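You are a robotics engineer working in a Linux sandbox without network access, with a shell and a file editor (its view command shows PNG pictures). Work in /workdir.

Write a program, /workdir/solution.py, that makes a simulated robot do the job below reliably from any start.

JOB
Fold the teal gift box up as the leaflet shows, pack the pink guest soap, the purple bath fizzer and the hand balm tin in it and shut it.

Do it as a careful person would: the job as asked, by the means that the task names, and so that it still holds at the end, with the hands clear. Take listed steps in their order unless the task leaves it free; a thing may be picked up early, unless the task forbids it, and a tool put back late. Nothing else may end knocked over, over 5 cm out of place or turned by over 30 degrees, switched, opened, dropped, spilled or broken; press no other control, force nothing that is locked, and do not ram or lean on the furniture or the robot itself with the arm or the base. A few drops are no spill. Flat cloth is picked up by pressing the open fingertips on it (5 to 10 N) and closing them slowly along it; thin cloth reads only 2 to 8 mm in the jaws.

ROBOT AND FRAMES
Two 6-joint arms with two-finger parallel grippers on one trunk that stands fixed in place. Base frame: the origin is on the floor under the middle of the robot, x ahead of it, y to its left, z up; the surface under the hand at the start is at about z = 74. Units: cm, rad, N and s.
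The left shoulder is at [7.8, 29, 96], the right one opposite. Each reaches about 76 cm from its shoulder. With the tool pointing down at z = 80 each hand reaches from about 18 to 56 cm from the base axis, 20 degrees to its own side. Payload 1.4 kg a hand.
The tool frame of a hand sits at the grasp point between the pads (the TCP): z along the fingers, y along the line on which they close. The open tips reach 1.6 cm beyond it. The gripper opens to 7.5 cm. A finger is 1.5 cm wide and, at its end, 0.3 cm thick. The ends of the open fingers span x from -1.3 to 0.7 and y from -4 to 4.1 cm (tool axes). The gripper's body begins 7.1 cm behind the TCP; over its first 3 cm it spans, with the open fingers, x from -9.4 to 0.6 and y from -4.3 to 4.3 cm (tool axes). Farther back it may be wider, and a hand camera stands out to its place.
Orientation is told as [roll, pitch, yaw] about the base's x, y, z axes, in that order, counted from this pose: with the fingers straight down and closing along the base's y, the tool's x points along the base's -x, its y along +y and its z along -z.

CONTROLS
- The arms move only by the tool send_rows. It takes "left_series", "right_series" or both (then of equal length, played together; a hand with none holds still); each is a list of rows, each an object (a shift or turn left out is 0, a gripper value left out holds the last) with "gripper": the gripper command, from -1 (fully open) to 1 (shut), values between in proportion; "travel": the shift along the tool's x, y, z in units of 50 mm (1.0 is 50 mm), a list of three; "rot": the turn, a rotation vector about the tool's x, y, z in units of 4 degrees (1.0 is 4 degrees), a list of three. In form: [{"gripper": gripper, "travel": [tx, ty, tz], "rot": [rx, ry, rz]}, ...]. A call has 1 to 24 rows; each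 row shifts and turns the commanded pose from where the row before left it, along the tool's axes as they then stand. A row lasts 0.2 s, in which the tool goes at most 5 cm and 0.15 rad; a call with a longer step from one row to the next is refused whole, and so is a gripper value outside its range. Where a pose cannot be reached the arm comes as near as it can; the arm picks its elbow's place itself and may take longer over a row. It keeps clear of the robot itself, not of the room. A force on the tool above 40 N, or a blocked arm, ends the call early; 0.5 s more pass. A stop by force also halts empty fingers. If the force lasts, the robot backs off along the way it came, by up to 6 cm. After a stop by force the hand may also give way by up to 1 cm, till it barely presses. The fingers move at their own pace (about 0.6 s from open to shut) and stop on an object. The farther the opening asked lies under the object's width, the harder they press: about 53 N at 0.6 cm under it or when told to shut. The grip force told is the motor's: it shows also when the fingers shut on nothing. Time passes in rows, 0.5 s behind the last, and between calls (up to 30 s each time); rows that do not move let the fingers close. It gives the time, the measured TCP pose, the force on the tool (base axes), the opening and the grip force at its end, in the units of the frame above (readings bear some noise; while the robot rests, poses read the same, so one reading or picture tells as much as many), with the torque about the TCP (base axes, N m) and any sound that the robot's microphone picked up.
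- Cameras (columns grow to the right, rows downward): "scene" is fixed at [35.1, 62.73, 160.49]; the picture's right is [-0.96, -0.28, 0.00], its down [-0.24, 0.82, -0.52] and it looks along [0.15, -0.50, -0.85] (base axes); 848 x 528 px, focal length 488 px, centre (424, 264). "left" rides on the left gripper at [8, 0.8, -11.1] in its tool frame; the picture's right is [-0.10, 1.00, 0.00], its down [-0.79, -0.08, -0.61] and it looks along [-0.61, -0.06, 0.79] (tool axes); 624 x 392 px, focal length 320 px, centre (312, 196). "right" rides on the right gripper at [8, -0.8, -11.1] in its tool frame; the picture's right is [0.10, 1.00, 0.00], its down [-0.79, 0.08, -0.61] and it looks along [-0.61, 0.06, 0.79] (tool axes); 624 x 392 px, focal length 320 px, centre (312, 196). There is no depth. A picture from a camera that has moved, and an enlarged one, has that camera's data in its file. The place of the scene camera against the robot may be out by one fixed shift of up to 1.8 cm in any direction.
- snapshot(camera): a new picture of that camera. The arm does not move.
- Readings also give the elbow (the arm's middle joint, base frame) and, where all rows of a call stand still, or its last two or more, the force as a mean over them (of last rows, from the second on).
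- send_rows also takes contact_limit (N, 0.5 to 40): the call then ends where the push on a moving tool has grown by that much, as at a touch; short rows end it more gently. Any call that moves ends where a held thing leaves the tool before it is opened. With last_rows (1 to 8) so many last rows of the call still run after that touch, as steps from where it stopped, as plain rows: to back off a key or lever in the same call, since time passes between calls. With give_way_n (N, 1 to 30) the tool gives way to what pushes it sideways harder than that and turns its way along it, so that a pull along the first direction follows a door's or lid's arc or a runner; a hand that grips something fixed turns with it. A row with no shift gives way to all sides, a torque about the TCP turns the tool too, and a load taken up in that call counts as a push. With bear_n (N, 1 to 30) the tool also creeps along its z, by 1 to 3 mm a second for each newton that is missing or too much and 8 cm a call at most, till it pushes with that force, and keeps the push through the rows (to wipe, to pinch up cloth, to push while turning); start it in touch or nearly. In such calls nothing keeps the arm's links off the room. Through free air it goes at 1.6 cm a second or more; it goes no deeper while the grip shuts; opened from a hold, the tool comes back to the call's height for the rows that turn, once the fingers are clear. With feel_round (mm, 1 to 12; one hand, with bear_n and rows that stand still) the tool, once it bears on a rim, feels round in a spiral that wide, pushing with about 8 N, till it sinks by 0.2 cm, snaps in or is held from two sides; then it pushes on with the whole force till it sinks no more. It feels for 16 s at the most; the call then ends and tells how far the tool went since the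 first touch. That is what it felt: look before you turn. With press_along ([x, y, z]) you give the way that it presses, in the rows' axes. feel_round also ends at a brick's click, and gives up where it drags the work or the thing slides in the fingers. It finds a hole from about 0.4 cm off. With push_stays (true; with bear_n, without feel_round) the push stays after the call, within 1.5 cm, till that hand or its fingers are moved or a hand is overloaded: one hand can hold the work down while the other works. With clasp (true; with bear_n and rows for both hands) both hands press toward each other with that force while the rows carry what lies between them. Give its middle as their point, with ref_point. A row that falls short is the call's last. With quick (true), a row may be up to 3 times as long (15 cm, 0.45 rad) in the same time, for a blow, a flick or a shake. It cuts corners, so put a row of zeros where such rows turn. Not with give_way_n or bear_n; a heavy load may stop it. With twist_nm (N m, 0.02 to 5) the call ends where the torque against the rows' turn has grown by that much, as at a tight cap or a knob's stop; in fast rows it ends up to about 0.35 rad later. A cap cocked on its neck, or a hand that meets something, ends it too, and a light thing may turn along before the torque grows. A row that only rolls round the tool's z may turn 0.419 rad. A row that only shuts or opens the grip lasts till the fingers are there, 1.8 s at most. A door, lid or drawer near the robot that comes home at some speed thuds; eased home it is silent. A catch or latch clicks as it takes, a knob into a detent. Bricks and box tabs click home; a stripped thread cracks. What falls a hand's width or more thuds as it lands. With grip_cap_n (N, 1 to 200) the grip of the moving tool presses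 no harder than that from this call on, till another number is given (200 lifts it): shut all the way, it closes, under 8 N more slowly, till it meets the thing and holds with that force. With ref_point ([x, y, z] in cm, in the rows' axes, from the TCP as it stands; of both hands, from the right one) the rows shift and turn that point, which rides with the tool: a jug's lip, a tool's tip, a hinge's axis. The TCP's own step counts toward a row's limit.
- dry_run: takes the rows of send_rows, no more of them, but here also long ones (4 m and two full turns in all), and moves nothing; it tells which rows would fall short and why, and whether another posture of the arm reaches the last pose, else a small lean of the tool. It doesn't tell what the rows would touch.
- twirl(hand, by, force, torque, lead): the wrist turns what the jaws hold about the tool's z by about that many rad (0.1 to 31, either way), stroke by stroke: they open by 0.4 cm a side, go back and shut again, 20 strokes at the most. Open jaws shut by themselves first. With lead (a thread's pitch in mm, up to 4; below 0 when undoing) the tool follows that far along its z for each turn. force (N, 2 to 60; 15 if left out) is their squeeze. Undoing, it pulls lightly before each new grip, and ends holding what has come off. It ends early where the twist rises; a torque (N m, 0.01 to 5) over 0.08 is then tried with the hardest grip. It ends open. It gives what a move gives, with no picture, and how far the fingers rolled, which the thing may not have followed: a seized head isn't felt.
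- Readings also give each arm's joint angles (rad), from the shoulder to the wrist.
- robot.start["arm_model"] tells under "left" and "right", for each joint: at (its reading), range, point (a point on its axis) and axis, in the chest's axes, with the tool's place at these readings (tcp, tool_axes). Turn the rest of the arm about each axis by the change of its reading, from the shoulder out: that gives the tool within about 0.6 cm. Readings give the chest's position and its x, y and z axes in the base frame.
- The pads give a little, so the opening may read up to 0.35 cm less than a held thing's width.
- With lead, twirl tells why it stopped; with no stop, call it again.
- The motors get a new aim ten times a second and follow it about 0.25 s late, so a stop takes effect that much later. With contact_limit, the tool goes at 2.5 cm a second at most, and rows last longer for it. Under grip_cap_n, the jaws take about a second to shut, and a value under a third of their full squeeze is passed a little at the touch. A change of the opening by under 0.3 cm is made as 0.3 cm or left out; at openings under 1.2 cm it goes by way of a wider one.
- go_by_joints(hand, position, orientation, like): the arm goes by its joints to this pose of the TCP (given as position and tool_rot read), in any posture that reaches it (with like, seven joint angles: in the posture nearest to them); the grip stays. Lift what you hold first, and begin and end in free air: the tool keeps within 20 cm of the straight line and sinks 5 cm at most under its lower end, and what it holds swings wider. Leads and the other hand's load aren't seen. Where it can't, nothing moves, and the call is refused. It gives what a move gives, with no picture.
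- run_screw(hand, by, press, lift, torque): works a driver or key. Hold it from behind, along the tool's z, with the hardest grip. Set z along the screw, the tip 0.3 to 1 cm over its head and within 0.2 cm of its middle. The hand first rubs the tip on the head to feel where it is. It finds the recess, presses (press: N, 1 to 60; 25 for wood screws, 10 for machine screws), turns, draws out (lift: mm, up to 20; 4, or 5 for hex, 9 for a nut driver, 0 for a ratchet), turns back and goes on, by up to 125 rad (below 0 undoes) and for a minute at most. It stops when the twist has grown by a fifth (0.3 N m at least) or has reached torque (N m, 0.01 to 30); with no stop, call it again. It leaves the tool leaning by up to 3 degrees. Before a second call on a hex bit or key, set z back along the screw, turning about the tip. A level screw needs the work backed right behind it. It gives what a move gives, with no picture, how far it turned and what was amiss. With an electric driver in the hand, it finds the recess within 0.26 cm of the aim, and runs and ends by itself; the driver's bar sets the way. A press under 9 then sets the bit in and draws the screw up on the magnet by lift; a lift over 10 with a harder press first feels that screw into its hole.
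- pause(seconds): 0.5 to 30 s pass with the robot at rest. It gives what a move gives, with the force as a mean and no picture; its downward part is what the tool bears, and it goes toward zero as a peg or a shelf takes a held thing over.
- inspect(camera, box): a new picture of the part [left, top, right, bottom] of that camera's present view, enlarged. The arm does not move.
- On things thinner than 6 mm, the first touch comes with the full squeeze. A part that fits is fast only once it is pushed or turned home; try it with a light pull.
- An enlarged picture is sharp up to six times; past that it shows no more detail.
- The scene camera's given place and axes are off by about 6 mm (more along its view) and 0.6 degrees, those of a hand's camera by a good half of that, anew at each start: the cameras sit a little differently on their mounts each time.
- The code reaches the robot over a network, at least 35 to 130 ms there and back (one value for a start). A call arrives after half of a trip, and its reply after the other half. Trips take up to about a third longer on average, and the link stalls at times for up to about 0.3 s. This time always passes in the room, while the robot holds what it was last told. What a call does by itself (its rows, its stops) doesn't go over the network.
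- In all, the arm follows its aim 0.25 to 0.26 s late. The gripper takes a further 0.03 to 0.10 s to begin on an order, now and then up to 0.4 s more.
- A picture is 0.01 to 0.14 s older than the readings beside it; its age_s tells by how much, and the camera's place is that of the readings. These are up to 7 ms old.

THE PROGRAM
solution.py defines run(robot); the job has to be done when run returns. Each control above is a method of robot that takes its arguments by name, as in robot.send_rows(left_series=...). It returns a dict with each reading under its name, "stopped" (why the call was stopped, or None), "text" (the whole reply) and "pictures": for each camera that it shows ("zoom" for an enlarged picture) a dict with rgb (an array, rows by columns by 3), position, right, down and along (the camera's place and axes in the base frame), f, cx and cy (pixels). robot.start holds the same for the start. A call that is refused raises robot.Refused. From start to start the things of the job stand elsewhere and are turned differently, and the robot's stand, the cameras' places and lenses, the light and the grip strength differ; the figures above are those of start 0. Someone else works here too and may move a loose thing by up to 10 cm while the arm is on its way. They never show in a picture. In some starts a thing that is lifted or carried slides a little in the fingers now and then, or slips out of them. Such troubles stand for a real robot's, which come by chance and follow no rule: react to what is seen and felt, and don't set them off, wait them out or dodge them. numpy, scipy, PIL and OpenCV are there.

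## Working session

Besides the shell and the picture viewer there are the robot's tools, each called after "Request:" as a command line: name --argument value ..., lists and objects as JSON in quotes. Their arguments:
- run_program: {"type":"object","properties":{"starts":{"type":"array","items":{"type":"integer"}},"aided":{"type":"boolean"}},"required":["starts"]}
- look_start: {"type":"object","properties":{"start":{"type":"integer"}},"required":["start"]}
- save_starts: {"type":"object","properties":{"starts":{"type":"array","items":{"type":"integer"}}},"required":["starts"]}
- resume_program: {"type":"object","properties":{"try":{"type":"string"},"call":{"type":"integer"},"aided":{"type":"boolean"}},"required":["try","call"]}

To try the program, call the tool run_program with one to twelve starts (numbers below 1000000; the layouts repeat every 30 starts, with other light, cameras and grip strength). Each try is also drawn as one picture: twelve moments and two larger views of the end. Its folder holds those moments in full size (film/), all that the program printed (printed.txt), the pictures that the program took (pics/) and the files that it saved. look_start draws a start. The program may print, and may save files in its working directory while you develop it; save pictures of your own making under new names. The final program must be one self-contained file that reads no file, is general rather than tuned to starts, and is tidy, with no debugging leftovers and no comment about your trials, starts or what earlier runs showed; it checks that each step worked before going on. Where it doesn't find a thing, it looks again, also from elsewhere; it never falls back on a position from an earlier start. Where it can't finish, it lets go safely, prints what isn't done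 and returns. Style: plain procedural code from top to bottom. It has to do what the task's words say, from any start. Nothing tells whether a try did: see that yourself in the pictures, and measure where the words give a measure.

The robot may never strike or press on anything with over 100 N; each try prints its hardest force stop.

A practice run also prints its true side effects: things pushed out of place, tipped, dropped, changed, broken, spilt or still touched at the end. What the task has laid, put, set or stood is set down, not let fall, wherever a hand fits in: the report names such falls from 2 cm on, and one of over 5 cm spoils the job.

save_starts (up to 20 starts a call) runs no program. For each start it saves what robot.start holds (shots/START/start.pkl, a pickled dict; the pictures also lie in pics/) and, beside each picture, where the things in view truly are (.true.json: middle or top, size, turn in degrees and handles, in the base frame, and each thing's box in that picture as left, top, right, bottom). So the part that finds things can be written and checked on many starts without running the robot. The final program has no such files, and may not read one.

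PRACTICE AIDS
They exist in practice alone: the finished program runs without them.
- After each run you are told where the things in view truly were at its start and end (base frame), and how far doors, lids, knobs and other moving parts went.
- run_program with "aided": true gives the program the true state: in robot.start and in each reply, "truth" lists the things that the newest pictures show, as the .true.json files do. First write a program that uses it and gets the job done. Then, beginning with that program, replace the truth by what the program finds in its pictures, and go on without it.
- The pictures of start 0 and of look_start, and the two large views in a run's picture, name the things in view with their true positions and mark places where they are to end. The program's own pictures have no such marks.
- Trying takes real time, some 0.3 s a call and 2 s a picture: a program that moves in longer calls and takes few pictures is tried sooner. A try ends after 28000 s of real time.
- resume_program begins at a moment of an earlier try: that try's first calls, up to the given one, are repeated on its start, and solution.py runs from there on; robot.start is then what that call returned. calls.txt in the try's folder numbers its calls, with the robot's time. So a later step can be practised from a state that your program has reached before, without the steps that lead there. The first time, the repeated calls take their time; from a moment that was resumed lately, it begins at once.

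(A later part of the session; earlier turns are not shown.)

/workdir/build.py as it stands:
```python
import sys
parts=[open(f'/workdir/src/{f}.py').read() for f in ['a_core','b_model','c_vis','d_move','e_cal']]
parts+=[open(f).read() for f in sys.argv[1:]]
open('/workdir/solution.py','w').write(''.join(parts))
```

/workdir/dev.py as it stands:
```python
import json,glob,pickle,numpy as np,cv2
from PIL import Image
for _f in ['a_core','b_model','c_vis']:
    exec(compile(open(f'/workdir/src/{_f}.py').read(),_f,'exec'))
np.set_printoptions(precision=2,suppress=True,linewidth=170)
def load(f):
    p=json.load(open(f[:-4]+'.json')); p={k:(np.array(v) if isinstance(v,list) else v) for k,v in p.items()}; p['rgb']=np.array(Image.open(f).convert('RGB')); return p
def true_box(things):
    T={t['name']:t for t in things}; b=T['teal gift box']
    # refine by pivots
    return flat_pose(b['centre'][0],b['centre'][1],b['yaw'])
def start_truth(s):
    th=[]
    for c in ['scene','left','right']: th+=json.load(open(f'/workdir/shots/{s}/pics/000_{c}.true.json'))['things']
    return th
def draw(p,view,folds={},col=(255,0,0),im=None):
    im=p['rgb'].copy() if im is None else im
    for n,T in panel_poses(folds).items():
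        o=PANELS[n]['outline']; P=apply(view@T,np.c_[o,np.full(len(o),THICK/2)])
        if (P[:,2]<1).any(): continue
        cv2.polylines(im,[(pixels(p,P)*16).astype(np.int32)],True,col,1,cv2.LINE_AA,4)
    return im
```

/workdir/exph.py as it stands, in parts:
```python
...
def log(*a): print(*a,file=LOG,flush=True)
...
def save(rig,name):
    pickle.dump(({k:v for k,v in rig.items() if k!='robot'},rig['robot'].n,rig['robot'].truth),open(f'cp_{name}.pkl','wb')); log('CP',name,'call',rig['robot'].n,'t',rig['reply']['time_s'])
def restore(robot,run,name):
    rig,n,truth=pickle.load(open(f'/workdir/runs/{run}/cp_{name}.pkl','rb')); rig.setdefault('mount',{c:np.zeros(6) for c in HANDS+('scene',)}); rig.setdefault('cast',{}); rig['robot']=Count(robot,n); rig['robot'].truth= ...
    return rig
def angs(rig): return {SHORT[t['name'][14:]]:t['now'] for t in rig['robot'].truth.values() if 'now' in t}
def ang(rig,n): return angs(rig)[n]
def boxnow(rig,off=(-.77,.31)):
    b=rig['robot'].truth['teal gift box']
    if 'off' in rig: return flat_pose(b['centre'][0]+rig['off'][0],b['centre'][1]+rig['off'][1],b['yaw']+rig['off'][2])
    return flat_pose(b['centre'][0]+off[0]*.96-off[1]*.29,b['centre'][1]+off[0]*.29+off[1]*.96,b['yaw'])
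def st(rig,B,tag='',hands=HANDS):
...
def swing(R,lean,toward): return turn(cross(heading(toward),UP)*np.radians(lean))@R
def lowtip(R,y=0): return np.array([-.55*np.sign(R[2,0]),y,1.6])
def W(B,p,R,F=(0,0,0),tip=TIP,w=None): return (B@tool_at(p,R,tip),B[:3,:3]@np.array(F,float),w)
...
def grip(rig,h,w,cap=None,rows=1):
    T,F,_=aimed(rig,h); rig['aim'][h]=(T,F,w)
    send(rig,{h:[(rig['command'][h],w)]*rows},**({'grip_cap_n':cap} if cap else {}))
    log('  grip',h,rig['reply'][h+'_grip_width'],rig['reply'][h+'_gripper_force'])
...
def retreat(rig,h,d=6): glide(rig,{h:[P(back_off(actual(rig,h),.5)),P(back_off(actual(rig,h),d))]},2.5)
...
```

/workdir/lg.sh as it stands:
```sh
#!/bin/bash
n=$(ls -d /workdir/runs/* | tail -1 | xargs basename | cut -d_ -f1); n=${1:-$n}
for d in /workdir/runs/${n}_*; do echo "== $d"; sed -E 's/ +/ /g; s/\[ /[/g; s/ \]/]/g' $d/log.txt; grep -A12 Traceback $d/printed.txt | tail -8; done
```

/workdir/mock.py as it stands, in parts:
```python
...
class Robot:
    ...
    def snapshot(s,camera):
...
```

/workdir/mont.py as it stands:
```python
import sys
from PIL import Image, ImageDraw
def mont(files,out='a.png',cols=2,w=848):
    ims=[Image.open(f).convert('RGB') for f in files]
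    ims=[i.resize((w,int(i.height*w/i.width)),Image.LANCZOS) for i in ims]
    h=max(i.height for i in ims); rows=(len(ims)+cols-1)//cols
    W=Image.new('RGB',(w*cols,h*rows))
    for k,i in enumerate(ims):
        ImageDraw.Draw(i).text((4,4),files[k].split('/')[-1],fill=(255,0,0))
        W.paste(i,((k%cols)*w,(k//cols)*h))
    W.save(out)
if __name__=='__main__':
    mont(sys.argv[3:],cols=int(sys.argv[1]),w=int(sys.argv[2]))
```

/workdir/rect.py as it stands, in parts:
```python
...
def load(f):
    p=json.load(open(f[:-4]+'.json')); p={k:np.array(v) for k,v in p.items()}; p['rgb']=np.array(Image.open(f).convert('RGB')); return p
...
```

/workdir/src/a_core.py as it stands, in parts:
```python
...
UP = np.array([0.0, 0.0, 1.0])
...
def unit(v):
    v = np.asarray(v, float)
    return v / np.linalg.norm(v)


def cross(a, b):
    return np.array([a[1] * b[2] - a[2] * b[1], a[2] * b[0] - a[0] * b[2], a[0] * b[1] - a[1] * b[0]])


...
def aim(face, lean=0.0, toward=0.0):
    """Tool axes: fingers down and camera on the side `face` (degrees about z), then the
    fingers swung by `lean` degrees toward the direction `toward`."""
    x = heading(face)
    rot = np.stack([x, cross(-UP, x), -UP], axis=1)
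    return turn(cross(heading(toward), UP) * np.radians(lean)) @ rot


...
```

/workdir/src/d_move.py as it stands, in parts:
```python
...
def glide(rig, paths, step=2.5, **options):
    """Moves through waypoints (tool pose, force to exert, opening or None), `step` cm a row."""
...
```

```bash
cd /workdir; ls pics start0/pics runs | head -80; cat runs/045_start48/printed.txt | head -30; python3 - <<'E'
import pickle
rig,n,truth=pickle.load(open('runs/045_start48/cp_tray.pkl','rb'))
for t in truth.values(): print({k:v for k,v in t.items() if k!='box'})
E
```

```text
pics:

runs:
002_start0
003_start0
004_start0
004_start18
004_start2
005_start0
006_start0
007_start0
008_start0
009_start0
010_start18
011_start18
012_start18
013_start18
014_start18
015_start18
016_start18
017_start18
018_start18
019_start18
020_start18
021_start18
022_start18
023_start18
024_start18
025_start18
026_start18
027_start18
028_start18
029_start18
030_start18
031_start18
032_start18
033_start18
034_start18
035_start18
036_start18
037_start18
038_start18
038_start4
038_start48
038_start6
039_start4
039_start48
039_start6
040_start48
041_start48
042_start48
043_start48
044_start48
045_start48

start0/pics:
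000_left.json
000_left.png
000_right.json
000_right.png
000_scene.json
000_scene.png
{'name': 'teal gift box', 'centre': [38.0, 0.7, 74.2], 'size': [19.3, 16.3, 0.3], 'yaw': -1.0, 'tilt': 0, 'foot_top_z': [74.0, 74.3]}
{'name': 'pink guest soap', 'centre': [33.2, -34.2, 75.2], 'size': [7.8, 5.0, 2.4], 'yaw': 179.0, 'tilt': 0, 'foot_top_z': [74.0, 76.4]}
{'name': 'teal gift box inside', 'top': [38.0, 0.8, 74.3], 'size': [16.6, 12.6], 'yaw': -1.0}
{'name': 'purple bath fizzer', 'centre': [43.7, -35.5, 75.1], 'size': [4.8, 4.8, 2.2], 'yaw': 37.0, 'tilt': 0, 'foot_top_z': [74.0, 76.2]}
{'name': 'hand balm tin', 'centre': [52.4, -26.2, 75.0], 'size': [5.2, 5.2, 2.0], 'yaw': 71.0, 'tilt': 0, 'foot_top_z': [74.0, 76.0]}
{'name': 'teal gift box left side', 'centre': [28.3, 0.9, 76.8], 'moves': 'turns', 'axis': [0.03, 1.0, 0.0], 'pivot': [28.3, 0.9, 74.2], 'now': 90.3, 'shut_open': [90.0, 0.0]}
{'name': 'teal gift box left back ear', 'centre': [31.4, 9.1, 76.8], 'handles': [[33.7, 9.4, 75.7]], 'moves': 'turns', 'axis': [-0.01, 0.0, -1.0], 'pivot': [28.5, 8.7, 76.9], 'now': 81.6, 'shut_open': [90.0, 0.0]}
{'name': 'teal gift box left front ear', 'centre': [31.1, -7.0, 76.8], 'handles': [[33.3, -7.1, 75.7]], 'moves': 'turns', 'axis': [0.01, 0.0, 1.0], 'pivot': [28.1, -6.9, 76.9], 'now': 89.6, 'shut_open': [90.0, 0.0]}
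{'name': 'teal gift box back wall', 'centre': [38.2, 11.5, 74.2], 'moves': 'turns', 'axis': [1.0, -0.03, 0.0], 'pivot': [38.2, 8.8, 74.2], 'now': -0.0, 'shut_open': [90.0, 0.0]}
{'name': 'teal gift box front wall', 'centre': [37.8, -7.5, 76.8], 'moves': 'turns', 'axis': [-1.0, 0.03, 0.0], 'pivot': [37.8, -7.5, 74.1], 'now': 89.8, 'shut_open': [90.0, 0.0]}
{'name': 'teal gift box left lid wing', 'centre': [27.3, 22.4, 74.2], 'handles': [[25.6, 23.7, 74.2]], 'moves': 'turns', 'axis': [0.03, 1.0, 0.0], 'pivot': [29.3, 22.0, 74.1], 'now': 1.1, 'shut_open': [90.0, 0.0]}
{'name': 'teal gift box wall top', 'centre': [37.8, -7.2, 79.6], 'moves': 'turns', 'axis': [-1.0, 0.03, 0.0], 'pivot': [37.8, -7.5, 79.5], 'now': 69.9, 'shut_open': [90.0, 0.0]}
{'name': 'teal gift box inner wall', 'centre': [37.8, -6.8, 77.1], 'handles': [[37.8, -6.7, 75.3]], 'moves': 'turns', 'axis': [-1.0, 0.03, 0.0], 'pivot': [37.8, -6.9, 79.7], 'now': 108.1, 'shut_open': [90.0, 0.0]}
{'name': 'teal gift box lid', 'centre': [38.5, 21.8, 74.1], 'moves': 'turns', 'axis': [1.0, -0.03, 0.0], 'pivot': [38.3, 14.1, 74.1], 'now': 0.0, 'shut_open': [90.0, 0.0]}
{'name': 'teal gift box right side', 'centre': [47.6, 0.4, 76.8], 'moves': 'turns', 'axis': [-0.03, -1.0, 0.0], 'pivot': [47.6, 0.4, 74.2], 'now': 90.2, 'shut_open': [90.0, 0.0]}
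{'name': 'teal gift box right back ear', 'centre': [44.9, 8.8, 76.8], 'handles': [[42.7, 9.2, 76.4]], 'moves': 'turns', 'axis': [0.0, 0.0, 1.0], 'pivot': [47.8, 8.2, 76.9], 'now': 81.3, 'shut_open': [90.0, 0.0]}
{'name': 'teal gift box right front ear', 'centre': [44.5, -7.3, 76.8], 'handles': [[42.2, -7.3, 76.4]], 'moves': 'turns', 'axis': [0.0, 0.0, -1.0], 'pivot': [47.4, -7.4, 76.9], 'now': 89.6, 'shut_open': [90.0, 0.0]}
{'name': 'teal gift box right lid wing', 'centre': [49.8, 21.8, 74.2], 'handles': [[51.4, 23.0, 74.2]], 'moves': 'turns', 'axis': [-0.03, -1.0, 0.0], 'pivot': [47.7, 21.6, 74.1], 'now': 1.1, 'shut_open': [90.0, 0.0]}
{'name': 'teal gift box lid flap', 'centre': [38.8, 31.6, 74.2], 'handles': [[38.8, 33.1, 74.2]], 'moves': 'turns', 'axis': [1.0, -0.03, 0.0], 'pivot': [38.7, 29.4, 74.1], 'now': 0.0, 'shut_open': [90.0, 0.0]}
{'name': 'leaflet', 'centre': [71.7, 28.0, 87.3], 'size': [42.0, 19.3, 26.5], 'yaw': -84.0, 'tilt': 0, 'foot_top_z': [74.0, 100.5]}
```

View /workdir/runs/045_start48/pics/248_right.png

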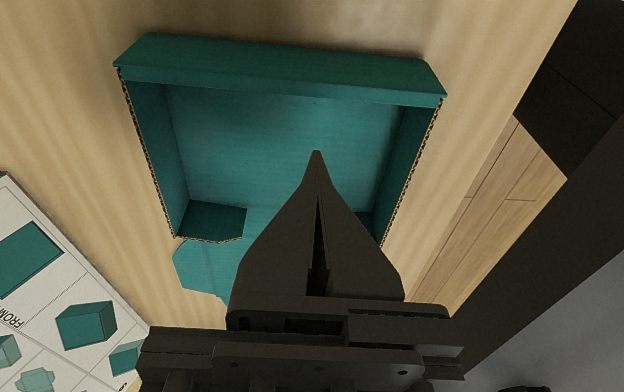

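```bash
cd /workdir; ./lg.sh 042 | tail -22 | cut -c1-220; ./lg.sh 043 | cut -c1-220; ./lg.sh 044 | cut -c1-220; ./lg.sh 045 | cut -c1-200
```

```text
388 arc80 at81 r9.6 R[-2.29 -9.69 9.63] F[0.3 2.1 -0.9] box[-0. 0.1] -0 t0 side-=83.2 fe-=87.2 front=76.6 top=7.9 inner=6.6 side+=85.2 fe+=87.7
392 opened R[-2.7 -8.59 9.77] F[0.6 1.2 0.7] box[-0. 0.1] -0 t0 fe-=88.7 front=85.1 top=6.0 inner=5.0 fe+=88.9
CP front call 183 t 391.9
393 arc25 at32 r4.7 R[-2.54 -5.7 9.41] F[1. 3.7 -3.] box[-0. 0.1] -0 t0 fe-=93.4 front=90.8 top=19.6 inner=13.2 fe+=95.7
394 arc55 at59 r4.8 R[-2.54 -4.07 7.92] F[1. 2.8 -5.3] box[-0. 0.1] -0 t0 fe-=95.1 top=45.7 fe+=97.1
395 arc70 at70 r4.8 R[-2.52 -3.67 7.06] F[0.9 1.4 -6.3] box[-0. 0.1] -0 t0 side-=84.0 fe-=96.6 top=57.2 fe+=95.1
CP over call 186 t 395.4
398 alone R[-2.53 -3.68 7.07] F[0.9 1.4 -6.3] box[-0. 0.1] -0 t0 top=57.7
398 arc85 at86 r4.1 R[-2.33 -4.06 5.68] F[0.4 -0.2 -6.5] box[-0. 0.1] -0 t0 side-=87.1 fe-=90.1 front=84.7 top=81.1 side+=87.1 fe+=90.1
399 arc100 at104 r3.5 R[-2.57 -4.75 4.6] F[0.3 -1.3 -7.9] box[-0.2 -0.6] -0 t0 side-=89.9 fe-=89.3 top=92.1 inner=16.3 side+=89.9 fe+=89.3
400 arc115 at141 r2.7 R[-2.82 -6.49 3.34] F[0.1 -1.8 -7.7] box[-0.4 -1.8] 1 t0 front=86.0 top=84.3 inner=43.9
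401 arc130 at180 r3.2 R[-3.29 -8.17 2.28] F[0.2 -1.6 -6.5] box[-0.9 -3.] -0 t0 fe-=89.7 front=88.4 top=96.6 inner=46.9 fe+=89.7
CP down call 191 t 401.4
403 close5 5.68 0.8 R[-3.32 -8.93 1.57] F[0.3 -0.2 -1.1] box[-0.8 -2.7] 1 t0 be-=81.5 fe-=87.5 front=53.8 top=51.5 inner=20.4 side+=89.3 be+=81.3 fe+=87.0
404 close3.5 3.91 0.4 R[-3.14 -9.51 1.37] F[0.4 1. -3.3] box[-0.7 -1.3] 1 t0 fe-=87.2 front=49.9 top=53.9 inner=21.4 side+=88.9 fe+=86.3
405 close2 2.44 13.0 R[-2.89 -9.17 1.56] F[0.9 1.3 -3.5] box[-0.3 0.4] -0 t0 front=49.1 top=51.3 inner=21.1 side+=88.5 fe+=85.8
407 close1.2 1.98 16.3 R[-2.73 -9.13 2.07] F[1.2 1.5 -5.2] box[-0.2 0.8] -0 t0 front=52.7 top=44.1 inner=18.9 side+=88.1
 grip right 1.61 23.5
408 shut R[-2.78 -9.06 2.38] F[1.7 1.8 -7.2] box[-0.2 0.8] -0 t0 side-=89.6 front=56.7 top=37.8 inner=16.9 fe+=86.3
CP shut call 197 t 407.5
 grip right 2.0 2.1
408 open R[-2.79 -9.11 2.11] F[1.5 1.7 -5.5] box[-0.4 1.1] 1 t0 fe-=86.9 front=50.1 top=42.2 inner=17.3 be+=81.0 fe+=85.5
== /workdir/runs/043_start48
401 alone R[-2.51 -3.78 7.07] F[0.9 1.4 -6.3] box[0. 0.] -0 t0 top=58.5 inner=12.2 fe+=95.5 wing+=1.1
403 b-10 w5.2 5.27 0.1 R[-2.52 -4.28 5.54] F[-0.2 -0.3 -5.5] box[0. 0.] -0 t0 side-=87.3 fe-=95.0 front=88.5 top=80.2 side+=87.3 fe+=94.9
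404 b5 w5.2 5.27 0.5 R[-2.49 -4.24 4.55] F[-0.4 -0.2 -5.9] box[0. 0.] -0 t0 side-=89.6 fe-=92.2 front=89.9 top=92.4 inner=11.9 side+=89.6 fe+=91.8
405 b20 w4.6 4.55 0.5 R[-2.59 -4.66 3.91] F[-0.1 0.4 -7.5] box[-0.1 -0.2] -0 t0 side-=90.1 fe-=90.1 front=88.8 top=97.4 inner=18.6 side+=90.0 fe+=89.8
406 b35 w4.0 3.96 0.0 R[-2.63 -4.92 3.25] F[0.1 0.7 -7.9] box[-0.1 -0.4] 1 t0 fe-=89.8 inner=28.2
407 b50 w3.4 3.45 0.8 R[-2.64 -5.37 2.8] F[0.4 1.1 -8.7] box[-0.1 -0.3] -0 t0 front=89.2 inner=38.5
408 b65 w2.7 2.67 2.1 R[-2.64 -6. 2.41] F[0.9 1.6 -9.5] box[-0.1 -0.] -0 t0 inner=52.4
409 b80 w1.7 1.98 20.7 R[-2.66 -6.49 2.34] F[1.3 1.1 -10.] box[-0.1 0.2] -0 t0 front=89.8 top=92.5 inner=67.7
410 b90 w1.0 1.79 31.2 R[-2.66 -6.87 2.33] F[1.8 0.8 -11.] box[-0.1 0.2] -0 t0 top=86.7 inner=75.9
CP down call 196 t 410.3
 grip right 1.77 30.6
411 shut R[-2.66 -6.87 2.33] F[1.8 0.8 -11.] box[-0.1 0.2] -0 t0 top=86.3 inner=76.5
CP shut call 198 t 411.2
 grip right 2.07 8.3
412 open R[-2.58 -6.96 1.81] F[0.8 0.2 -7.5] box[-0.1 -0.] -0 t0 be-=81.6 front=88.9 top=91.5 inner=70.3
== /workdir/runs/044_start48
401 alone R[-2.51 -3.78 7.07] F[0.9 1.4 -6.3] box[0. 0.] -0 t0 top=58.5 inner=12.2 fe+=95.5 wing+=1.1
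404 b(20, 9) w4.8 4.83 0.1 R[-2.52 -4.47 3.88] F[0.1 0.5 -8.3] box[0. -0.2] -0 t0 side-=90.3 fe-=92.1 top=98.2 inner=15.9 side+=90.4 fe+=92.4
405 b(65, 9) w2.8 2.78 1.6 R[-2.83 -6.03 1.28] F[0.1 0.5 -7.7] box[-0.1 -0.3] -0 t0 fe-=91.1 front=90.5 top=97.9 inner=57.6 fe+=91.3
407 b(72, 0) w2.3 2.44 8.7 R[-2.77 -6.13 1.45] F[0.5 0.5 -0.5] box[-0.1 -0.] -0 t0 fe-=89.6 back=0.2 front=89.7 top=96.6 inner=62.1 fe+=89.6
CP down call 191 t 406.9
408 shut 0.85 52.2 R[-2.95 -7.54 1.66] F[0.2 -0.1 -0.9] box[-0.2 0.4] -1 t0 be-=81.6 back=-0.1 top=71.7 inner=108.5 be+=81.3
CP shut call 192 t 408.1
time_s: 408.1
left_position: [29.66, 35.57, 96.22]
left_tool_rot: [0.03, -0.052, -0.485]
left_force: [0.3, -0.1, -0.4]
left_mean force: [-0.1, -0.53, -0.98]
left_ft_torque: [-0.02, -0.03, -0.03]
left_grip_width: 0.0
left_gripper_force: 23.7
left_joint angles: [-0.131, -0.03, 0.0, 1.918, 1.194, 1.564, -0.616]
left_elbow: [7.2, 30.21, 122.39]
right_position: [35.03, -6.57, 77.57]
right_tool_rot: [0.012, -0.269, -0.107]
right_force: [0.3, 1.4, -0.4]
right_mean force: [3.43, 3.52, -1.03]
right_ft_torque: [0.0, 0.07, 0.01]
right_grip_width: 0.85
right_gripper_force: 52.2
right_joint angles: [0.679,
 grip right 2.05 0.0
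409 open R[-2.96 -7.48 1.72] F[0.3 -0. -1.1] box[-0.1 0.3] -0 t0 top=69.8
410 gone R[-5.46 -7.44 11.34] F[0.2 -0. 0.3] box[-0.1 0.3] -0 t0 
CP tray call 196 t 410.5
== /workdir/runs/045_start48
416 press R[-1.31 -7.82 5.64] F[0.2 0.1 -5.1] box[0. 0.] -0 t0 
417 f10 R[-1.35 -7.77 5.66] F[0.3 -0.1 -10.5] box[0. 0.] -0 t0 
["right joints allow a turn about the tool's z of: [2.967, -1.222]"] ['stopped', 'text', 'time_s', "right joints allow a turn about the tool's z of", 'chest position', 'chest axes', 'truth', 'pictures
418 f15 R[-1.31 -7.8 5.65] F[0.3 -0.2 -15.7] box[0. 0.] -0 t0 
["right joints allow a turn about the tool's z of: [2.967, -1.222]"] ['stopped', 'text', 'time_s', "right joints allow a turn about the tool's z of", 'chest position', 'chest axes', 'truth', 'pictures
419 f20 R[-1.46 -7.64 5.66] F[0.3 -0.3 -20.6] box[0. 0.] -0 t0 inner=108.2
["right joints allow a turn about the tool's z of: [2.967, -1.222]"] ['stopped', 'text', 'time_s', "right joints allow a turn about the tool's z of", 'chest position', 'chest axes', 'truth', 'pictures
420 f25 R[-1.35 -7.8 5.66] F[0.2 -0.3 -25.8] box[0. 0.] -0 t0 top=70.1
["right joints allow a turn about the tool's z of: [2.967, -1.222]"] ['stopped', 'text', 'time_s', "right joints allow a turn about the tool's z of", 'chest position', 'chest axes', 'truth', 'pictures
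421 f30 R[-1.54 -7.91 5.51] F[-0.1 -0.5 -29.9] box[0. 0.] -0 t0 inner=107.9
["right joints allow a turn about the tool's z of: [2.967, -1.222]"] ['stopped', 'text', 'time_s', "right joints allow a turn about the tool's z of", 'chest position', 'chest axes', 'truth', 'pictures
423 gone R[-1.56 -7.93 11.38] F[0.1 0.2 0.1] box[0. 0.] -0 t0 
427 look box[0. 0.] -0 t0 
CP tray call 208 t 427.1
```

```bash
cd /workdir; cat > t.py <<'E'
from dev import *
import collections
D=collections.defaultdict(list)
for s in range(20):
    T={t['name']:t for t in start_truth(s)}
    # fit frame from all pivots
    b=T['teal gift box']
    g=lambda n,k='pivot': np.array(T['teal gift box '+n][k]) if 'teal gift box '+n in T else None
    if g('inner wall') is None or g('lid') is None: continue
    v=unit((g('lid','centre')-g('inner wall','centre'))*[1,1,0]); u=cross(v,UP)
    o=np.mean([x for x in [(g('front wall')+g('back wall'))/2,np.array(b['centre'])]],0)
    for n,t in T.items():
        if 'pivot' in t:
            for k in ('pivot','centre'):
                p=np.array(t[k])-o; D[n[14:],k].append((p@u,p@v))
            if 'handles' in t:
                p=np.array(t['handles'][0])-o; D[n[14:],'h'].append((p@u,p@v))
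for k,v in D.items(): print(k,len(v),np.mean(v,0).round(3),np.std(v,0))
E
python3 t.py
```

```text
('left front ear', 'pivot') 17 [-12.38  -7.82] [0.03 0.04]
('left front ear', 'centre') 17 [-12.29 -10.76] [0.04 0.04]
('left front ear', 'h') 17 [-11.23 -13.02] [0.03 0.04]
('left side', 'pivot') 17 [-9.65 -0.01] [0.03 0.03]
('left side', 'centre') 17 [-12.31  -0.01] [0.03 0.03]
('front wall', 'pivot') 17 [-0.   -8.15] [0.02 0.03]
('front wall', 'centre') 17 [  0.01 -10.82] [0.04 0.04]
('wall top', 'pivot') 17 [  0.   -13.47] [0.04 0.03]
('wall top', 'centre') 17 [  0.01 -13.81] [0.03 0.03]
('inner wall', 'pivot') 17 [  0.02 -14.15] [0.03 0.03]
('inner wall', 'centre') 17 [ -0.01 -16.75] [0.02 0.03]
('inner wall', 'h') 17 [  0.01 -18.57] [0.04 0.04]
('left back ear', 'pivot') 17 [-12.37   7.82] [0.03 0.02]
('left back ear', 'centre') 17 [-12.29  10.74] [0.03 0.04]
('left back ear', 'h') 17 [-11.24  13.01] [0.03 0.03]
('back wall', 'pivot') 17 [0.01 8.15] [0.03 0.03]
('back wall', 'centre') 17 [ 0.   10.82] [0.04 0.03]
('right front ear', 'pivot') 7 [12.39 -7.8 ] [0.03 0.04]
('right front ear', 'centre') 7 [ 12.34 -10.74] [0.03 0.02]
('right front ear', 'h') 7 [ 11.9  -13.01] [0.05 0.03]
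('right side', 'pivot') 13 [9.66 0.01] [0.02 0.03]
('right side', 'centre') 13 [12.31  0.01] [0.04 0.03]
('left lid wing', 'pivot') 15 [-9.2  21.13] [0.03 0.04]
('left lid wing', 'centre') 15 [-11.24  21.46] [0.03 0.05]
('left lid wing', 'h') 15 [-12.89  22.71] [0.03 0.03]
('lid', 'pivot') 17 [-0.   13.46] [0.03 0.03]
('lid', 'centre') 17 [-0.01 21.13] [0.02 0.03]
('right back ear', 'pivot') 11 [12.37  7.82] [0.04 0.03]
('right back ear', 'centre') 11 [12.3  10.73] [0.03 0.03]
('right back ear', 'h') 11 [11.89 13.03] [0.04 0.03]
('lid flap', 'pivot') 3 [-0.   28.75] [0.05 0.03]
('lid flap', 'centre') 3 [ 0.01 30.96] [0.04 0.  ]
('lid flap', 'h') 3 [-0.   32.43] [0.04 0.03]
```

```bash
cd /workdir; cat > exp.py <<'E'

def run(robot):
    rig=restore(robot,'044_start48','tray'); B=boxnow(rig); h='right'
    R=swing(aim(180,14,0),14,270); s=np.sign(R[1,1]); rig['tip'][h]=lowtip(R)
    glide(rig,{h:[W(B,(-1,-7.8,7),R,tip=lowtip(R),w=3.5),W(B,(-1,-8.3,1.3),R,tip=lowtip(R),w=3.5)]},1.2); st(rig,B,'around',[h])
    for cap in (12,20,30,45):
        grip(rig,h,0,cap,3); st(rig,B,f'cap{cap}',[h])
        log([l for l in rig['reply']['text'].split('\n') if not l.startswith(('left_','right_','chest','time'))])
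        if ang(rig,'top')>82: break
    grip(rig,h,3); st(rig,B,'open',[h]); retreat(rig,h,10); rig['robot'].snapshot(camera='right'); st(rig,B,'gone',[h]); save(rig,'tray')
E
python3 build.py exph.py exp.py; python3 mock.py 18 044_start48 tray
```

```text
8 open R[-1.03 -8.32  1.31] F[-0. -0.  0.] box[0. 0.] -0 t0 
10 gone R[-3.44 -5.97 10.72] F[-0.  -0.   0.1] box[0. 0.] -0 t0 
CP tray call 204 t 9.650000000000002
done 9.750000000000002 cpu 0.05152440071105957
```

Request:
resume_program --try "044_start48" --call 196 --aided true

```text
start 48: the program ran to its end; ended at 426 s after 8 calls; force stops 0; side effects: wb box front is still touched; wb box inner is still touched; picture: runs/046_start48/film.png
truly, at the start (base frame, cm): teal gift box middle [41.6, 11.6, 74.1], turned 17.0 degrees; pink guest soap middle [29.4, -14.4, 75.2], turned -113.0 degrees; teal gift box inside top [41.5, 11.8, 74.3], turned 17.0 degrees; purple bath fizzer middle [48.6, -14.2, 75.1], turned 37.0 degrees; hand balm tin middle [52.4, -26.2, 75.0], turned 71.0 degrees; teal gift box left side middle [29.8, 8.0, 74.1], turned to 0.0 degrees (shut 90.0, open 0.0); teal gift box left back ear middle [26.7, 18.3, 74.1], turned to 0.0 degrees (shut 90.0, open 0.0); teal gift box left front ear middle [32.9, -2.3, 74.1], turned to -0.0 degrees (shut 90.0, open 0.0); teal gift box back wall middle [38.4, 22.0, 74.1], turned to -0.0 degrees (shut 90.0, open 0.0); teal gift box front wall middle [44.7, 1.2, 74.1], turned to -0.0 degrees (shut 90.0, open 0.0); teal gift box left lid wing middle [24.5, 28.9, 74.1], turned to 0.0 degrees (shut 90.0, open 0.0); teal gift box wall top middle [45.6, -1.6, 74.1], turned to -0.0 degrees (shut 90.0, open 0.0); teal gift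 box inner wall middle [46.4, -4.4, 74.1], turned to -0.0 degrees (shut 90.0, open 0.0); teal gift box lid middle [35.4, 31.8, 74.1], turned to 0.0 degrees (shut 90.0, open 0.0); teal gift box right side middle [53.3, 15.2, 74.1], turned to 0.0 degrees (shut 90.0, open 0.0); teal gift box right back ear middle [50.2, 25.5, 74.1], turned to 0.0 degrees (shut 90.0, open 0.0)
truly, at the end (base frame, cm): teal gift box middle [36.0, 1.7, 81.6], turned -3.0 degrees; pink guest soap middle [33.2, -34.2, 75.2], turned 179.0 degrees; teal gift box inside top [36.1, 1.9, 81.7], turned -3.0 degrees; purple bath fizzer middle [43.7, -35.5, 75.1], turned 37.0 degrees; hand balm tin middle [52.4, -26.2, 75.0], turned 71.0 degrees; teal gift box inner wall middle [35.8, -3.3, 86.7], turned to 82.3 degrees (shut 90.0, open 0.0); teal gift box wall top middle [35.7, -4.4, 89.2], turned to 65.1 degrees (shut 90.0, open 0.0); teal gift box front wall middle [35.6, -5.4, 86.5], turned to 86.7 degrees (shut 90.0, open 0.0); teal gift box left side middle [26.5, 3.1, 84.1], turned to 90.3 degrees (shut 90.0, open 0.0); teal gift box right side middle [45.7, 2.0, 84.1], turned to 90.1 degrees (shut 90.0, open 0.0); teal gift box left back ear middle [29.8, 10.8, 81.7], turned to 81.5 degrees (shut 90.0, open 0.0); teal gift box right back ear middle [43.3, 10.0, 81.7], turned to 81.2 degrees (shut 90.0, open 0.0); teal gift box back wall middle [36.6, 12.1, 78.5], turned to 3.1 degrees (shut 90.0, open 0.0); teal gift box lid flap middle [37.8, 31.8, 74.6], turned to 0.0 degrees (shut 90.0, open 0.0); teal gift box left lid wing middle [26.0, 23.2, 76.4], turned to 1.1 degrees (shut 90.0, open 0.0); teal gift box lid middle [37.2, 22.2, 76.4], turned to 2.9 degrees (shut 90.0, open 0.0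)
truly, parts that move: teal gift box left side turns from 90 (shut) to 0 (open) degrees: 0 at the start, 0 to 90.3 on the way, 90.3 at the end; teal gift box left back ear turns from 90 (shut) to 0 (open) degrees: 0 at the start, 0 to 81.6 on the way, 81.5 at the end; teal gift box left front ear turns from 90 (shut) to 0 (open) degrees: -0 at the start, -0 to 90 on the way, 89.4 at the end; teal gift box back wall turns from 90 (shut) to 0 (open) degrees: -0 at the start, -0.1 to 3.8 on the way, 3.1 at the end; teal gift box front wall turns from 90 (shut) to 0 (open) degrees: -0 at the start, -0 to 90.5 on the way, 86.7 at the end; teal gift box left lid wing turns from 90 (shut) to 0 (open) degrees: 0 at the start, 0 to 1.1 on the way, 1.1 at the end; teal gift box wall top turns from 90 (shut) to 0 (open) degrees: -0 at the start, -0 to 69.9 on the way, 65.1 at the end; teal gift box inner wall turns from 90 (shut) to 0 (open) degrees: -0 at the start, -0 to 115.5 on the way, 82.3 at the end
```

```bash
cd /workdir; ./lg.sh | cut -c1-250
```

```text
== /workdir/runs/046_start48
413 around R[-1.06 -8. 1.81] F[0.6 -0.2 -2.3] box[0. 0.] -0 t0 
 grip right 1.56 12.1
416 cap12 R[-0.93 -8. 1.69] F[0.2 -0.3 -1.8] box[-0. 0.4] 1 t1 fe-=90.0 back=0.7 front=90.5 inner=110.2
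["right joints allow a turn about the tool's z of: [1.222, -2.967]"]
 grip right 1.52 16.6
417 cap20 R[-0.89 -7.95 1.74] F[0.4 -0.4 -1.7] box[-0. 0.4] 1 t1 
["right joints allow a turn about the tool's z of: [1.222, -2.967]"]
 grip right 1.5 28.6
418 cap30 R[-0.89 -7.94 1.74] F[0.4 -0.4 -1.7] box[-0. 0.4] 1 t1 
["right joints allow a turn about the tool's z of: [1.222, -2.967]"]
 grip right 1.13 41.6
419 cap45 R[-0.73 -6.99 2.56] F[1.4 -1.8 -4.7] box[0.2 1.] 1 t4 back=3.8 top=64.3 inner=115.5
["right joints allow a turn about the tool's z of: [1.222, -2.967]"]
 grip right 3.04 0.7
425 open R[-0.75 -7.1 2.51] F[1.3 -1.7 -4.5] box[0.2 0.4] 1 t2 fe-=89.5 back=1.9 front=88.1 top=65.3 inner=93.2 side+=90.1
426 gone R[-3.3 -5.06 11.76] F[0.4 0.1 0.8] box[-2. 1.] -2 t17 back=3.1 front=86.7 inner=82.3 lid=2.9
CP tray call 204 t 426.4
```

```bash
cd /workdir; grep -c SOUND runs/04[2-6]_start48/solution.py; python3 - <<'E'
import pickle
for f in ['044_start48/cp_shut','044_start48/cp_down','044_start48/cp_tray']:
    rig,n,truth=pickle.load(open(f'runs/{f}.pkl','rb'))
    print([l for l in rig['reply']['text'].split('\n') if not l.startswith(('left_','right_','chest','time'))])
    for k in ('front wall','wall top','inner wall','left front ear'):
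        t=truth['teal gift box '+k]; print(k,t['now'],t['pivot'],t['centre'],t.get('handles'))
    print(truth['teal gift box'])
E
ls runs/044_start48/pics runs/046_start48/pics; tail -12 runs/044_start48/calls.txt | cut -c1-200
```

```text
runs/042_start48/solution.py:1
runs/043_start48/solution.py:1
runs/044_start48/solution.py:1
runs/045_start48/solution.py:1
runs/046_start48/solution.py:1
["right joints allow a turn about the tool's z of: [1.222, -2.967]"]
front wall 89.9 [37.7, -7.4, 74.4] [37.7, -7.4, 77.0] None
wall top 71.7 [37.8, -7.3, 79.7] [37.8, -7.0, 79.8] None
inner wall 108.5 [37.8, -6.7, 79.9] [37.8, -6.7, 77.3] [[37.8, -6.7, 75.4]]
left front ear 89.6 [28.1, -6.8, 77.1] [31.1, -6.9, 77.0] [[33.3, -6.9, 76.0]]
{'name': 'teal gift box', 'centre': [37.9, 0.8, 74.3], 'size': [19.3, 16.3, 0.3], 'yaw': -2.0, 'tilt': 0, 'foot_top_z': [74.1, 74.6]}
["right joints allow a turn about the tool's z of: [1.222, -2.967]"]
front wall 89.7 [37.9, -7.8, 74.2] [37.9, -7.8, 76.9] None
wall top 96.6 [37.9, -7.8, 79.5] [38.0, -7.4, 79.5] None
inner wall 62.1 [38.0, -7.1, 79.4] [38.0, -6.2, 77.0] [[38.0, -5.5, 75.3]]
left front ear 89.6 [28.3, -7.3, 76.9] [31.3, -7.4, 76.8] [[33.5, -7.4, 75.8]]
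{'name': 'teal gift box', 'centre': [38.0, 0.4, 74.2], 'size': [19.3, 16.3, 0.3], 'yaw': -1.0, 'tilt': 0, 'foot_top_z': [74.0, 74.4]}
["right joints allow a turn about the tool's z of: [1.222, -2.967]"]
front wall 89.8 [37.8, -7.5, 74.1] [37.8, -7.5, 76.8] None
wall top 69.8 [37.8, -7.5, 79.5] [37.8, -7.2, 79.6] None
inner wall 108.6 [37.8, -6.9, 79.7] [37.8, -6.8, 77.1] [[37.8, -6.7, 75.3]]
left front ear 89.6 [28.1, -6.9, 76.9] [31.1, -7.0, 76.8] [[33.3, -7.1, 75.7]]
{'name': 'teal gift box', 'centre': [38.0, 0.7, 74.2], 'size': [19.3, 16.3, 0.3], 'yaw': -1.0, 'tilt': 0, 'foot_top_z': [74.0, 74.3]}
runs/044_start48/pics:
234_right.json
234_right.png
237_right.json
237_right.png

runs/046_start48/pics:
239_right.json
239_right.png
247_right.json
247_right.png
185 394.4 s send_rows
186 395.4 s send_rows
187 397.5 s send_rows
188 401.3 s send_rows
189 403.6 s send_rows
190 405.4 s send_rows
191 406.9 s send_rows
192 408.1 s send_rows
193 408.1 s snapshot
194 408.9 s send_rows
195 410.5 s send_rows
196 410.5 s snapshot
```

```bash
cd /workdir; python3 mont.py 2 900 runs/044_start48/pics/234_right.png runs/044_start48/pics/237_right.png runs/046_start48/pics/247_right.png
```

```text
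(no output)
```

View /workdir/a.png

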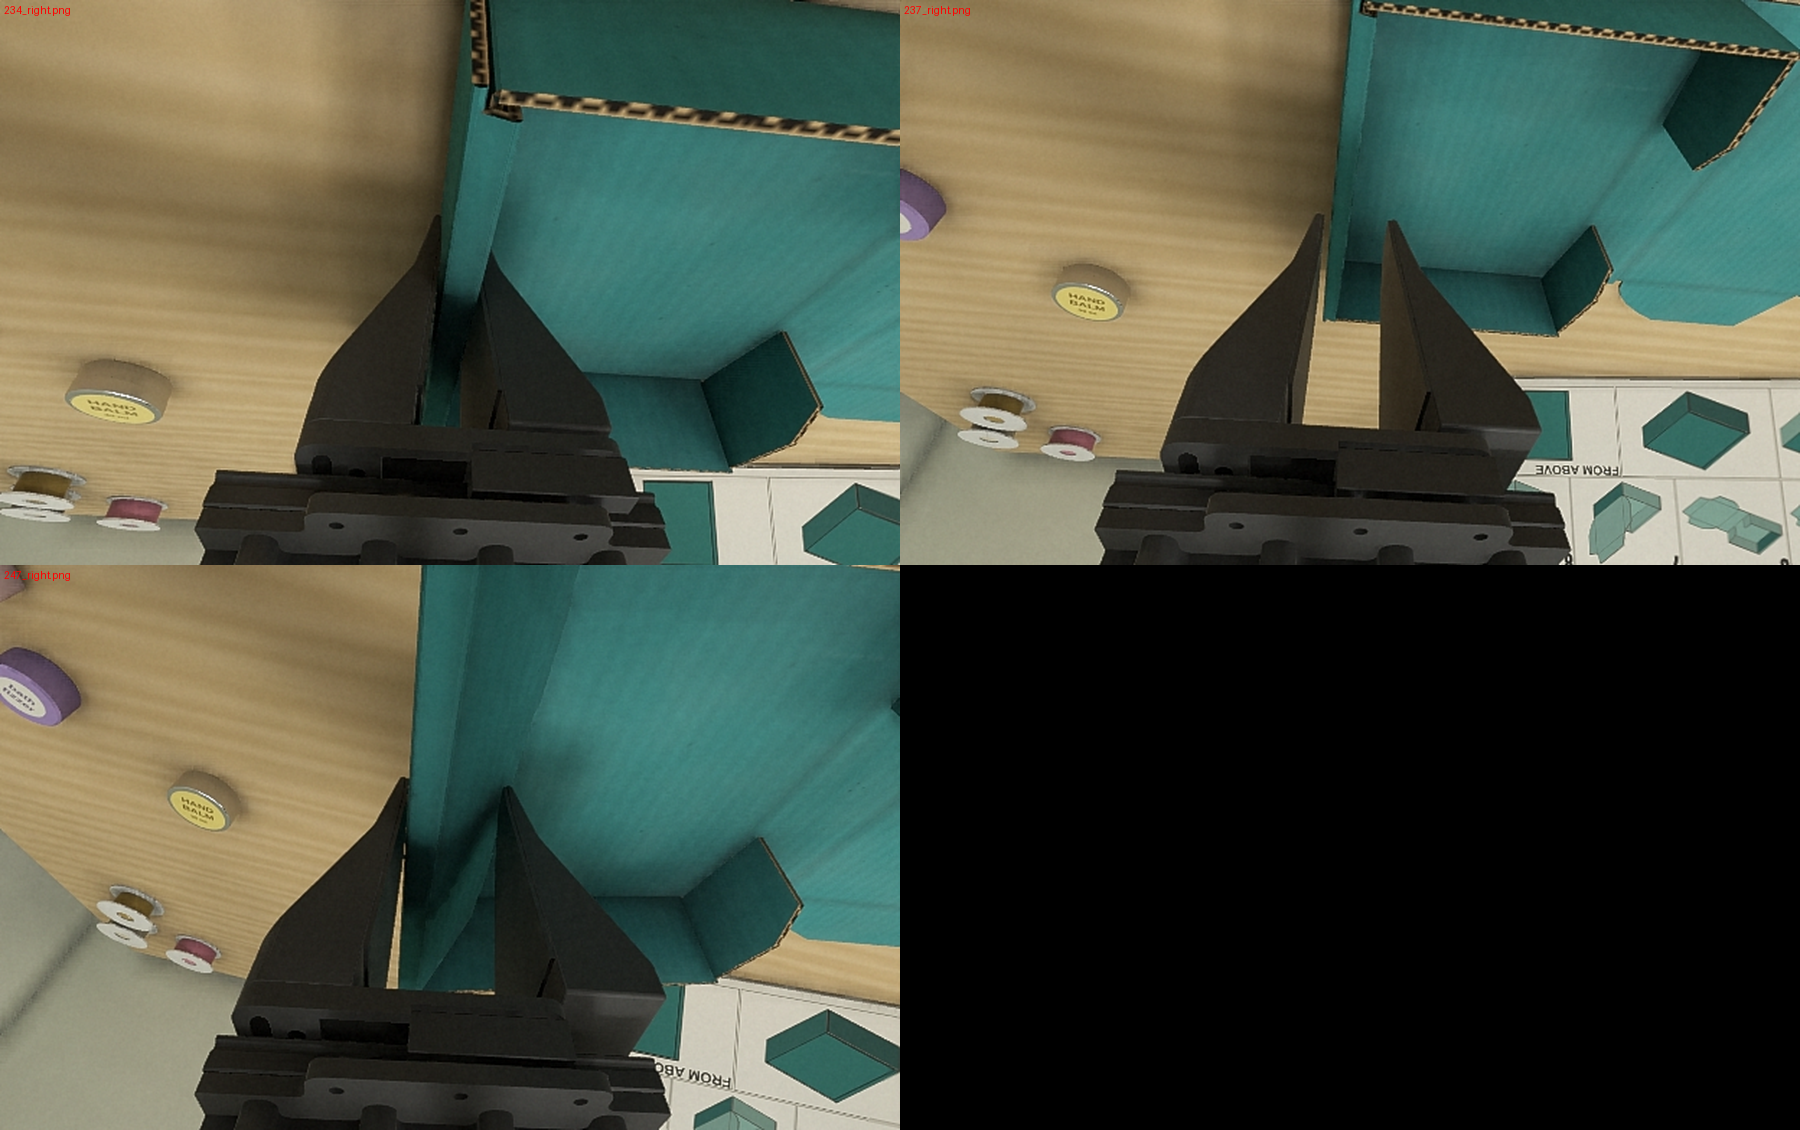

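```bash
cd /workdir; cat > exp.py <<'E'

def tab(rig):
    A=angs(rig); a=np.radians(np.cumsum([A['front'],A['top'],A['inner']])); L=np.array([5.32,.68,5.42])
    log('   tab v %.2f z %.2f'%(-8.15-L@np.cos(a),.15+L@np.sin(a)),A['front'],A['top'],A['inner'],rig['reply']['right_grip_width'],rig['reply']['right_gripper_force'],[l for l in rig['reply']['text'].split('\n') if not l.startswith(('left','right','chest','time'))])
def run(robot):
    rig=restore(robot,'044_start48','tray'); B=boxnow(rig); h='right'
    R=aim(180,14,0); tip=rig['tip'][h]=lowtip(R)
    glide(rig,{h:[W(B,(-1,-7.8,7),R,tip=tip,w=3.5),W(B,(-1,-7.8,1.8),R,tip=tip,w=3.5)]},1.2); st(rig,B,'around',[h]); tab(rig)
    grip(rig,h,0,14,2); st(rig,B,f'cap',[h]); tab(rig)
    for f in (8,14,20,26):
        glide(rig,{h:[W(B,(-1,-7.8,1.3),R,(0,0,-f),tip)]*2},.8); st(rig,B,f'f{f}',[h]); tab(rig)
    if ang(rig,'top')<82:
        glide(rig,{h:[W(B,(-1,-7.8,.5),R,(0,0,-3),tip)]*2},.8)
        for cap in (8,6,4):
            grip(rig,h,0,cap,3); st(rig,B,f'cap{cap}',[h]); tab(rig)
    grip(rig,h,3); st(rig,B,'open',[h]); tab(rig); retreat(rig,h,10); rig['robot'].snapshot(camera='right'); st(rig,B,'gone',[h]); save(rig,'tray')
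E
python3 build.py exph.py exp.py; python3 mock.py 18 044_start48 tray
```

```text
   tab v -7.36 z 0.29 89.8 69.8 108.6 3.0 0 ['']
17 gone R[-3.81 -8.11  9.58] F[0. 0. 0.] box[0. 0.] -0 t0 
CP tray call 209 t 16.6
done 16.700000000000003 cpu 0.0772709846496582
```

Request:
resume_program --try "044_start48" --call 196 --aided true

```text
start 48: the program ran to its end; ended at 424 s after 9 calls; force stops 0; side effects: none; picture: runs/047_start48/film.png
truly, at the start (base frame, cm): teal gift box middle [41.6, 11.6, 74.1], turned 17.0 degrees; pink guest soap middle [29.4, -14.4, 75.2], turned -113.0 degrees; teal gift box inside top [41.5, 11.8, 74.3], turned 17.0 degrees; purple bath fizzer middle [48.6, -14.2, 75.1], turned 37.0 degrees; hand balm tin middle [52.4, -26.2, 75.0], turned 71.0 degrees; teal gift box left side middle [29.8, 8.0, 74.1], turned to 0.0 degrees (shut 90.0, open 0.0); teal gift box left back ear middle [26.7, 18.3, 74.1], turned to 0.0 degrees (shut 90.0, open 0.0); teal gift box left front ear middle [32.9, -2.3, 74.1], turned to -0.0 degrees (shut 90.0, open 0.0); teal gift box back wall middle [38.4, 22.0, 74.1], turned to -0.0 degrees (shut 90.0, open 0.0); teal gift box front wall middle [44.7, 1.2, 74.1], turned to -0.0 degrees (shut 90.0, open 0.0); teal gift box left lid wing middle [24.5, 28.9, 74.1], turned to 0.0 degrees (shut 90.0, open 0.0); teal gift box wall top middle [45.6, -1.6, 74.1], turned to -0.0 degrees (shut 90.0, open 0.0); teal gift box inner wall middle [46.4, -4.4, 74.1], turned to -0.0 degrees (shut 90.0, open 0.0); teal gift box lid middle [35.4, 31.8, 74.1], turned to 0.0 degrees (shut 90.0, open 0.0); teal gift box right side middle [53.3, 15.2, 74.1], turned to 0.0 degrees (shut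 90.0, open 0.0); teal gift box right back ear middle [50.2, 25.5, 74.1], turned to 0.0 degrees (shut 90.0, open 0.0)
truly, at the end (base frame, cm): teal gift box middle [37.9, 1.0, 74.2], turned -2.0 degrees; pink guest soap middle [33.2, -34.2, 75.2], turned 179.0 degrees; teal gift box inside top [37.9, 1.2, 74.3], turned -2.0 degrees; purple bath fizzer middle [43.7, -35.5, 75.1], turned 37.0 degrees; hand balm tin middle [52.4, -26.2, 75.0], turned 71.0 degrees; teal gift box wall top middle [37.6, -6.8, 79.5], turned to 81.7 degrees (shut 90.0, open 0.0); teal gift box inner wall middle [37.7, -6.4, 76.9], turned to 97.5 degrees (shut 90.0, open 0.0); teal gift box front wall middle [37.6, -7.2, 76.8], turned to 89.5 degrees (shut 90.0, open 0.0); teal gift box left side middle [28.2, 1.3, 76.8], turned to 90.3 degrees (shut 90.0, open 0.0); teal gift box right side middle [47.5, 0.8, 76.8], turned to 90.2 degrees (shut 90.0, open 0.0); teal gift box left back ear middle [31.3, 9.5, 76.8], turned to 81.4 degrees (shut 90.0, open 0.0); teal gift box right back ear middle [44.8, 9.1, 76.8], turned to 81.1 degrees (shut 90.0, open 0.0); teal gift box back wall middle [38.1, 11.8, 74.2], turned to -0.0 degrees (shut 90.0, open 0.0); teal gift box lid flap middle [38.7, 32.0, 74.2], turned to 0.0 degrees (shut 90.0, open 0.0); teal gift box left lid wing middle [27.2, 22.8, 74.2], turned to 1.1 degrees (shut 90.0, open 0.0); teal gift box lid middle [38.4, 22.1, 74.1], turned to 0.0 degrees (shut 90.0, open 0.0)
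truly, parts that move: teal gift box left side turns from 90 (shut) to 0 (open) degrees: 0 at the start, 0 to 90.3 on the way, 90.3 at the end; teal gift box left back ear turns from 90 (shut) to 0 (open) degrees: 0 at the start, 0 to 81.6 on the way, 81.4 at the end; teal gift box left front ear turns from 90 (shut) to 0 (open) degrees: -0 at the start, -0 to 89.6 on the way, 89.6 at the end; teal gift box back wall turns from 90 (shut) to 0 (open) degrees: -0 at the start, -0.1 to -0 on the way, -0 at the end; teal gift box front wall turns from 90 (shut) to 0 (open) degrees: -0 at the start, -0 to 90 on the way, 89.5 at the end; teal gift box left lid wing turns from 90 (shut) to 0 (open) degrees: 0 at the start, 0 to 1.1 on the way, 1.1 at the end; teal gift box wall top turns from 90 (shut) to 0 (open) degrees: -0 at the start, -0 to 82.1 on the way, 81.7 at the end; teal gift box inner wall turns from 90 (shut) to 0 (open) degrees: -0 at the start, -0 to 110.2 on the way, 97.5 at the end
```

```bash
cd /workdir; ./lg.sh | cut -c1-250
```

```text
== /workdir/runs/047_start48
413 around R[-0.94 -7.63 2.26] F[0.2 0.4 -2.1] box[0. 0.] -0 t0 
 tab v -7.36 z 0.29 89.8 69.8 108.6 3.54 0.2 []
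 grip right 0.92 12.3
416 cap R[-1.04 -7.63 2.03] F[0.2 0.2 -1.] box[-0. 0.4] -0 t0 front=90.0 inner=110.2
 tab v -7.52 z 0.28 90.0 69.9 110.2 0.92 12.3 []
417 f8 R[-1.02 -7.67 2.03] F[0.8 0.6 -11.6] box[-0. 0.4] -0 t0 top=73.4 inner=106.7
 tab v -7.51 z 0.25 89.9 73.4 106.7 0.92 12.8 []
 SOUND heard: click, click
418 f14 R[-1.02 -7.61 1.94] F[0.9 0.5 -17.2] box[-0. 0.4] -0 t0 front=89.7 top=80.3 inner=100.1
 tab v -7.52 z 0.17 89.7 80.3 100.1 0.92 13.0 ['heard: click, click']
420 f20 R[-1.02 -7.51 1.73] F[0.5 0.2 -21.8] box[-0. 0.4] -0 t0 
 tab v -7.52 z 0.17 89.7 80.3 100.1 0.92 13.5 []
421 f26 R[-1.26 -7.63 0.3] F[-0.8 -1. -20.2] box[-0.1 0.4] -0 t0 top=82.1 inner=98.4
 tab v -7.52 z 0.15 89.8 82.1 98.4 0.92 12.6 []
 grip right 2.99 0.0
422 open R[-1.39 -8.36 0.17] F[-0.9 -0.5 -20.1] box[-0.1 0.3] -0 t0 top=81.7 inner=97.5
 tab v -7.40 z 0.16 89.5 81.7 97.5 2.99 0.0 []
424 gone R[-3.94 -7.99 9.8] F[0.3 0. 0.5] box[-0.1 0.3] -1 t0 
CP tray call 205 t 424.0
```

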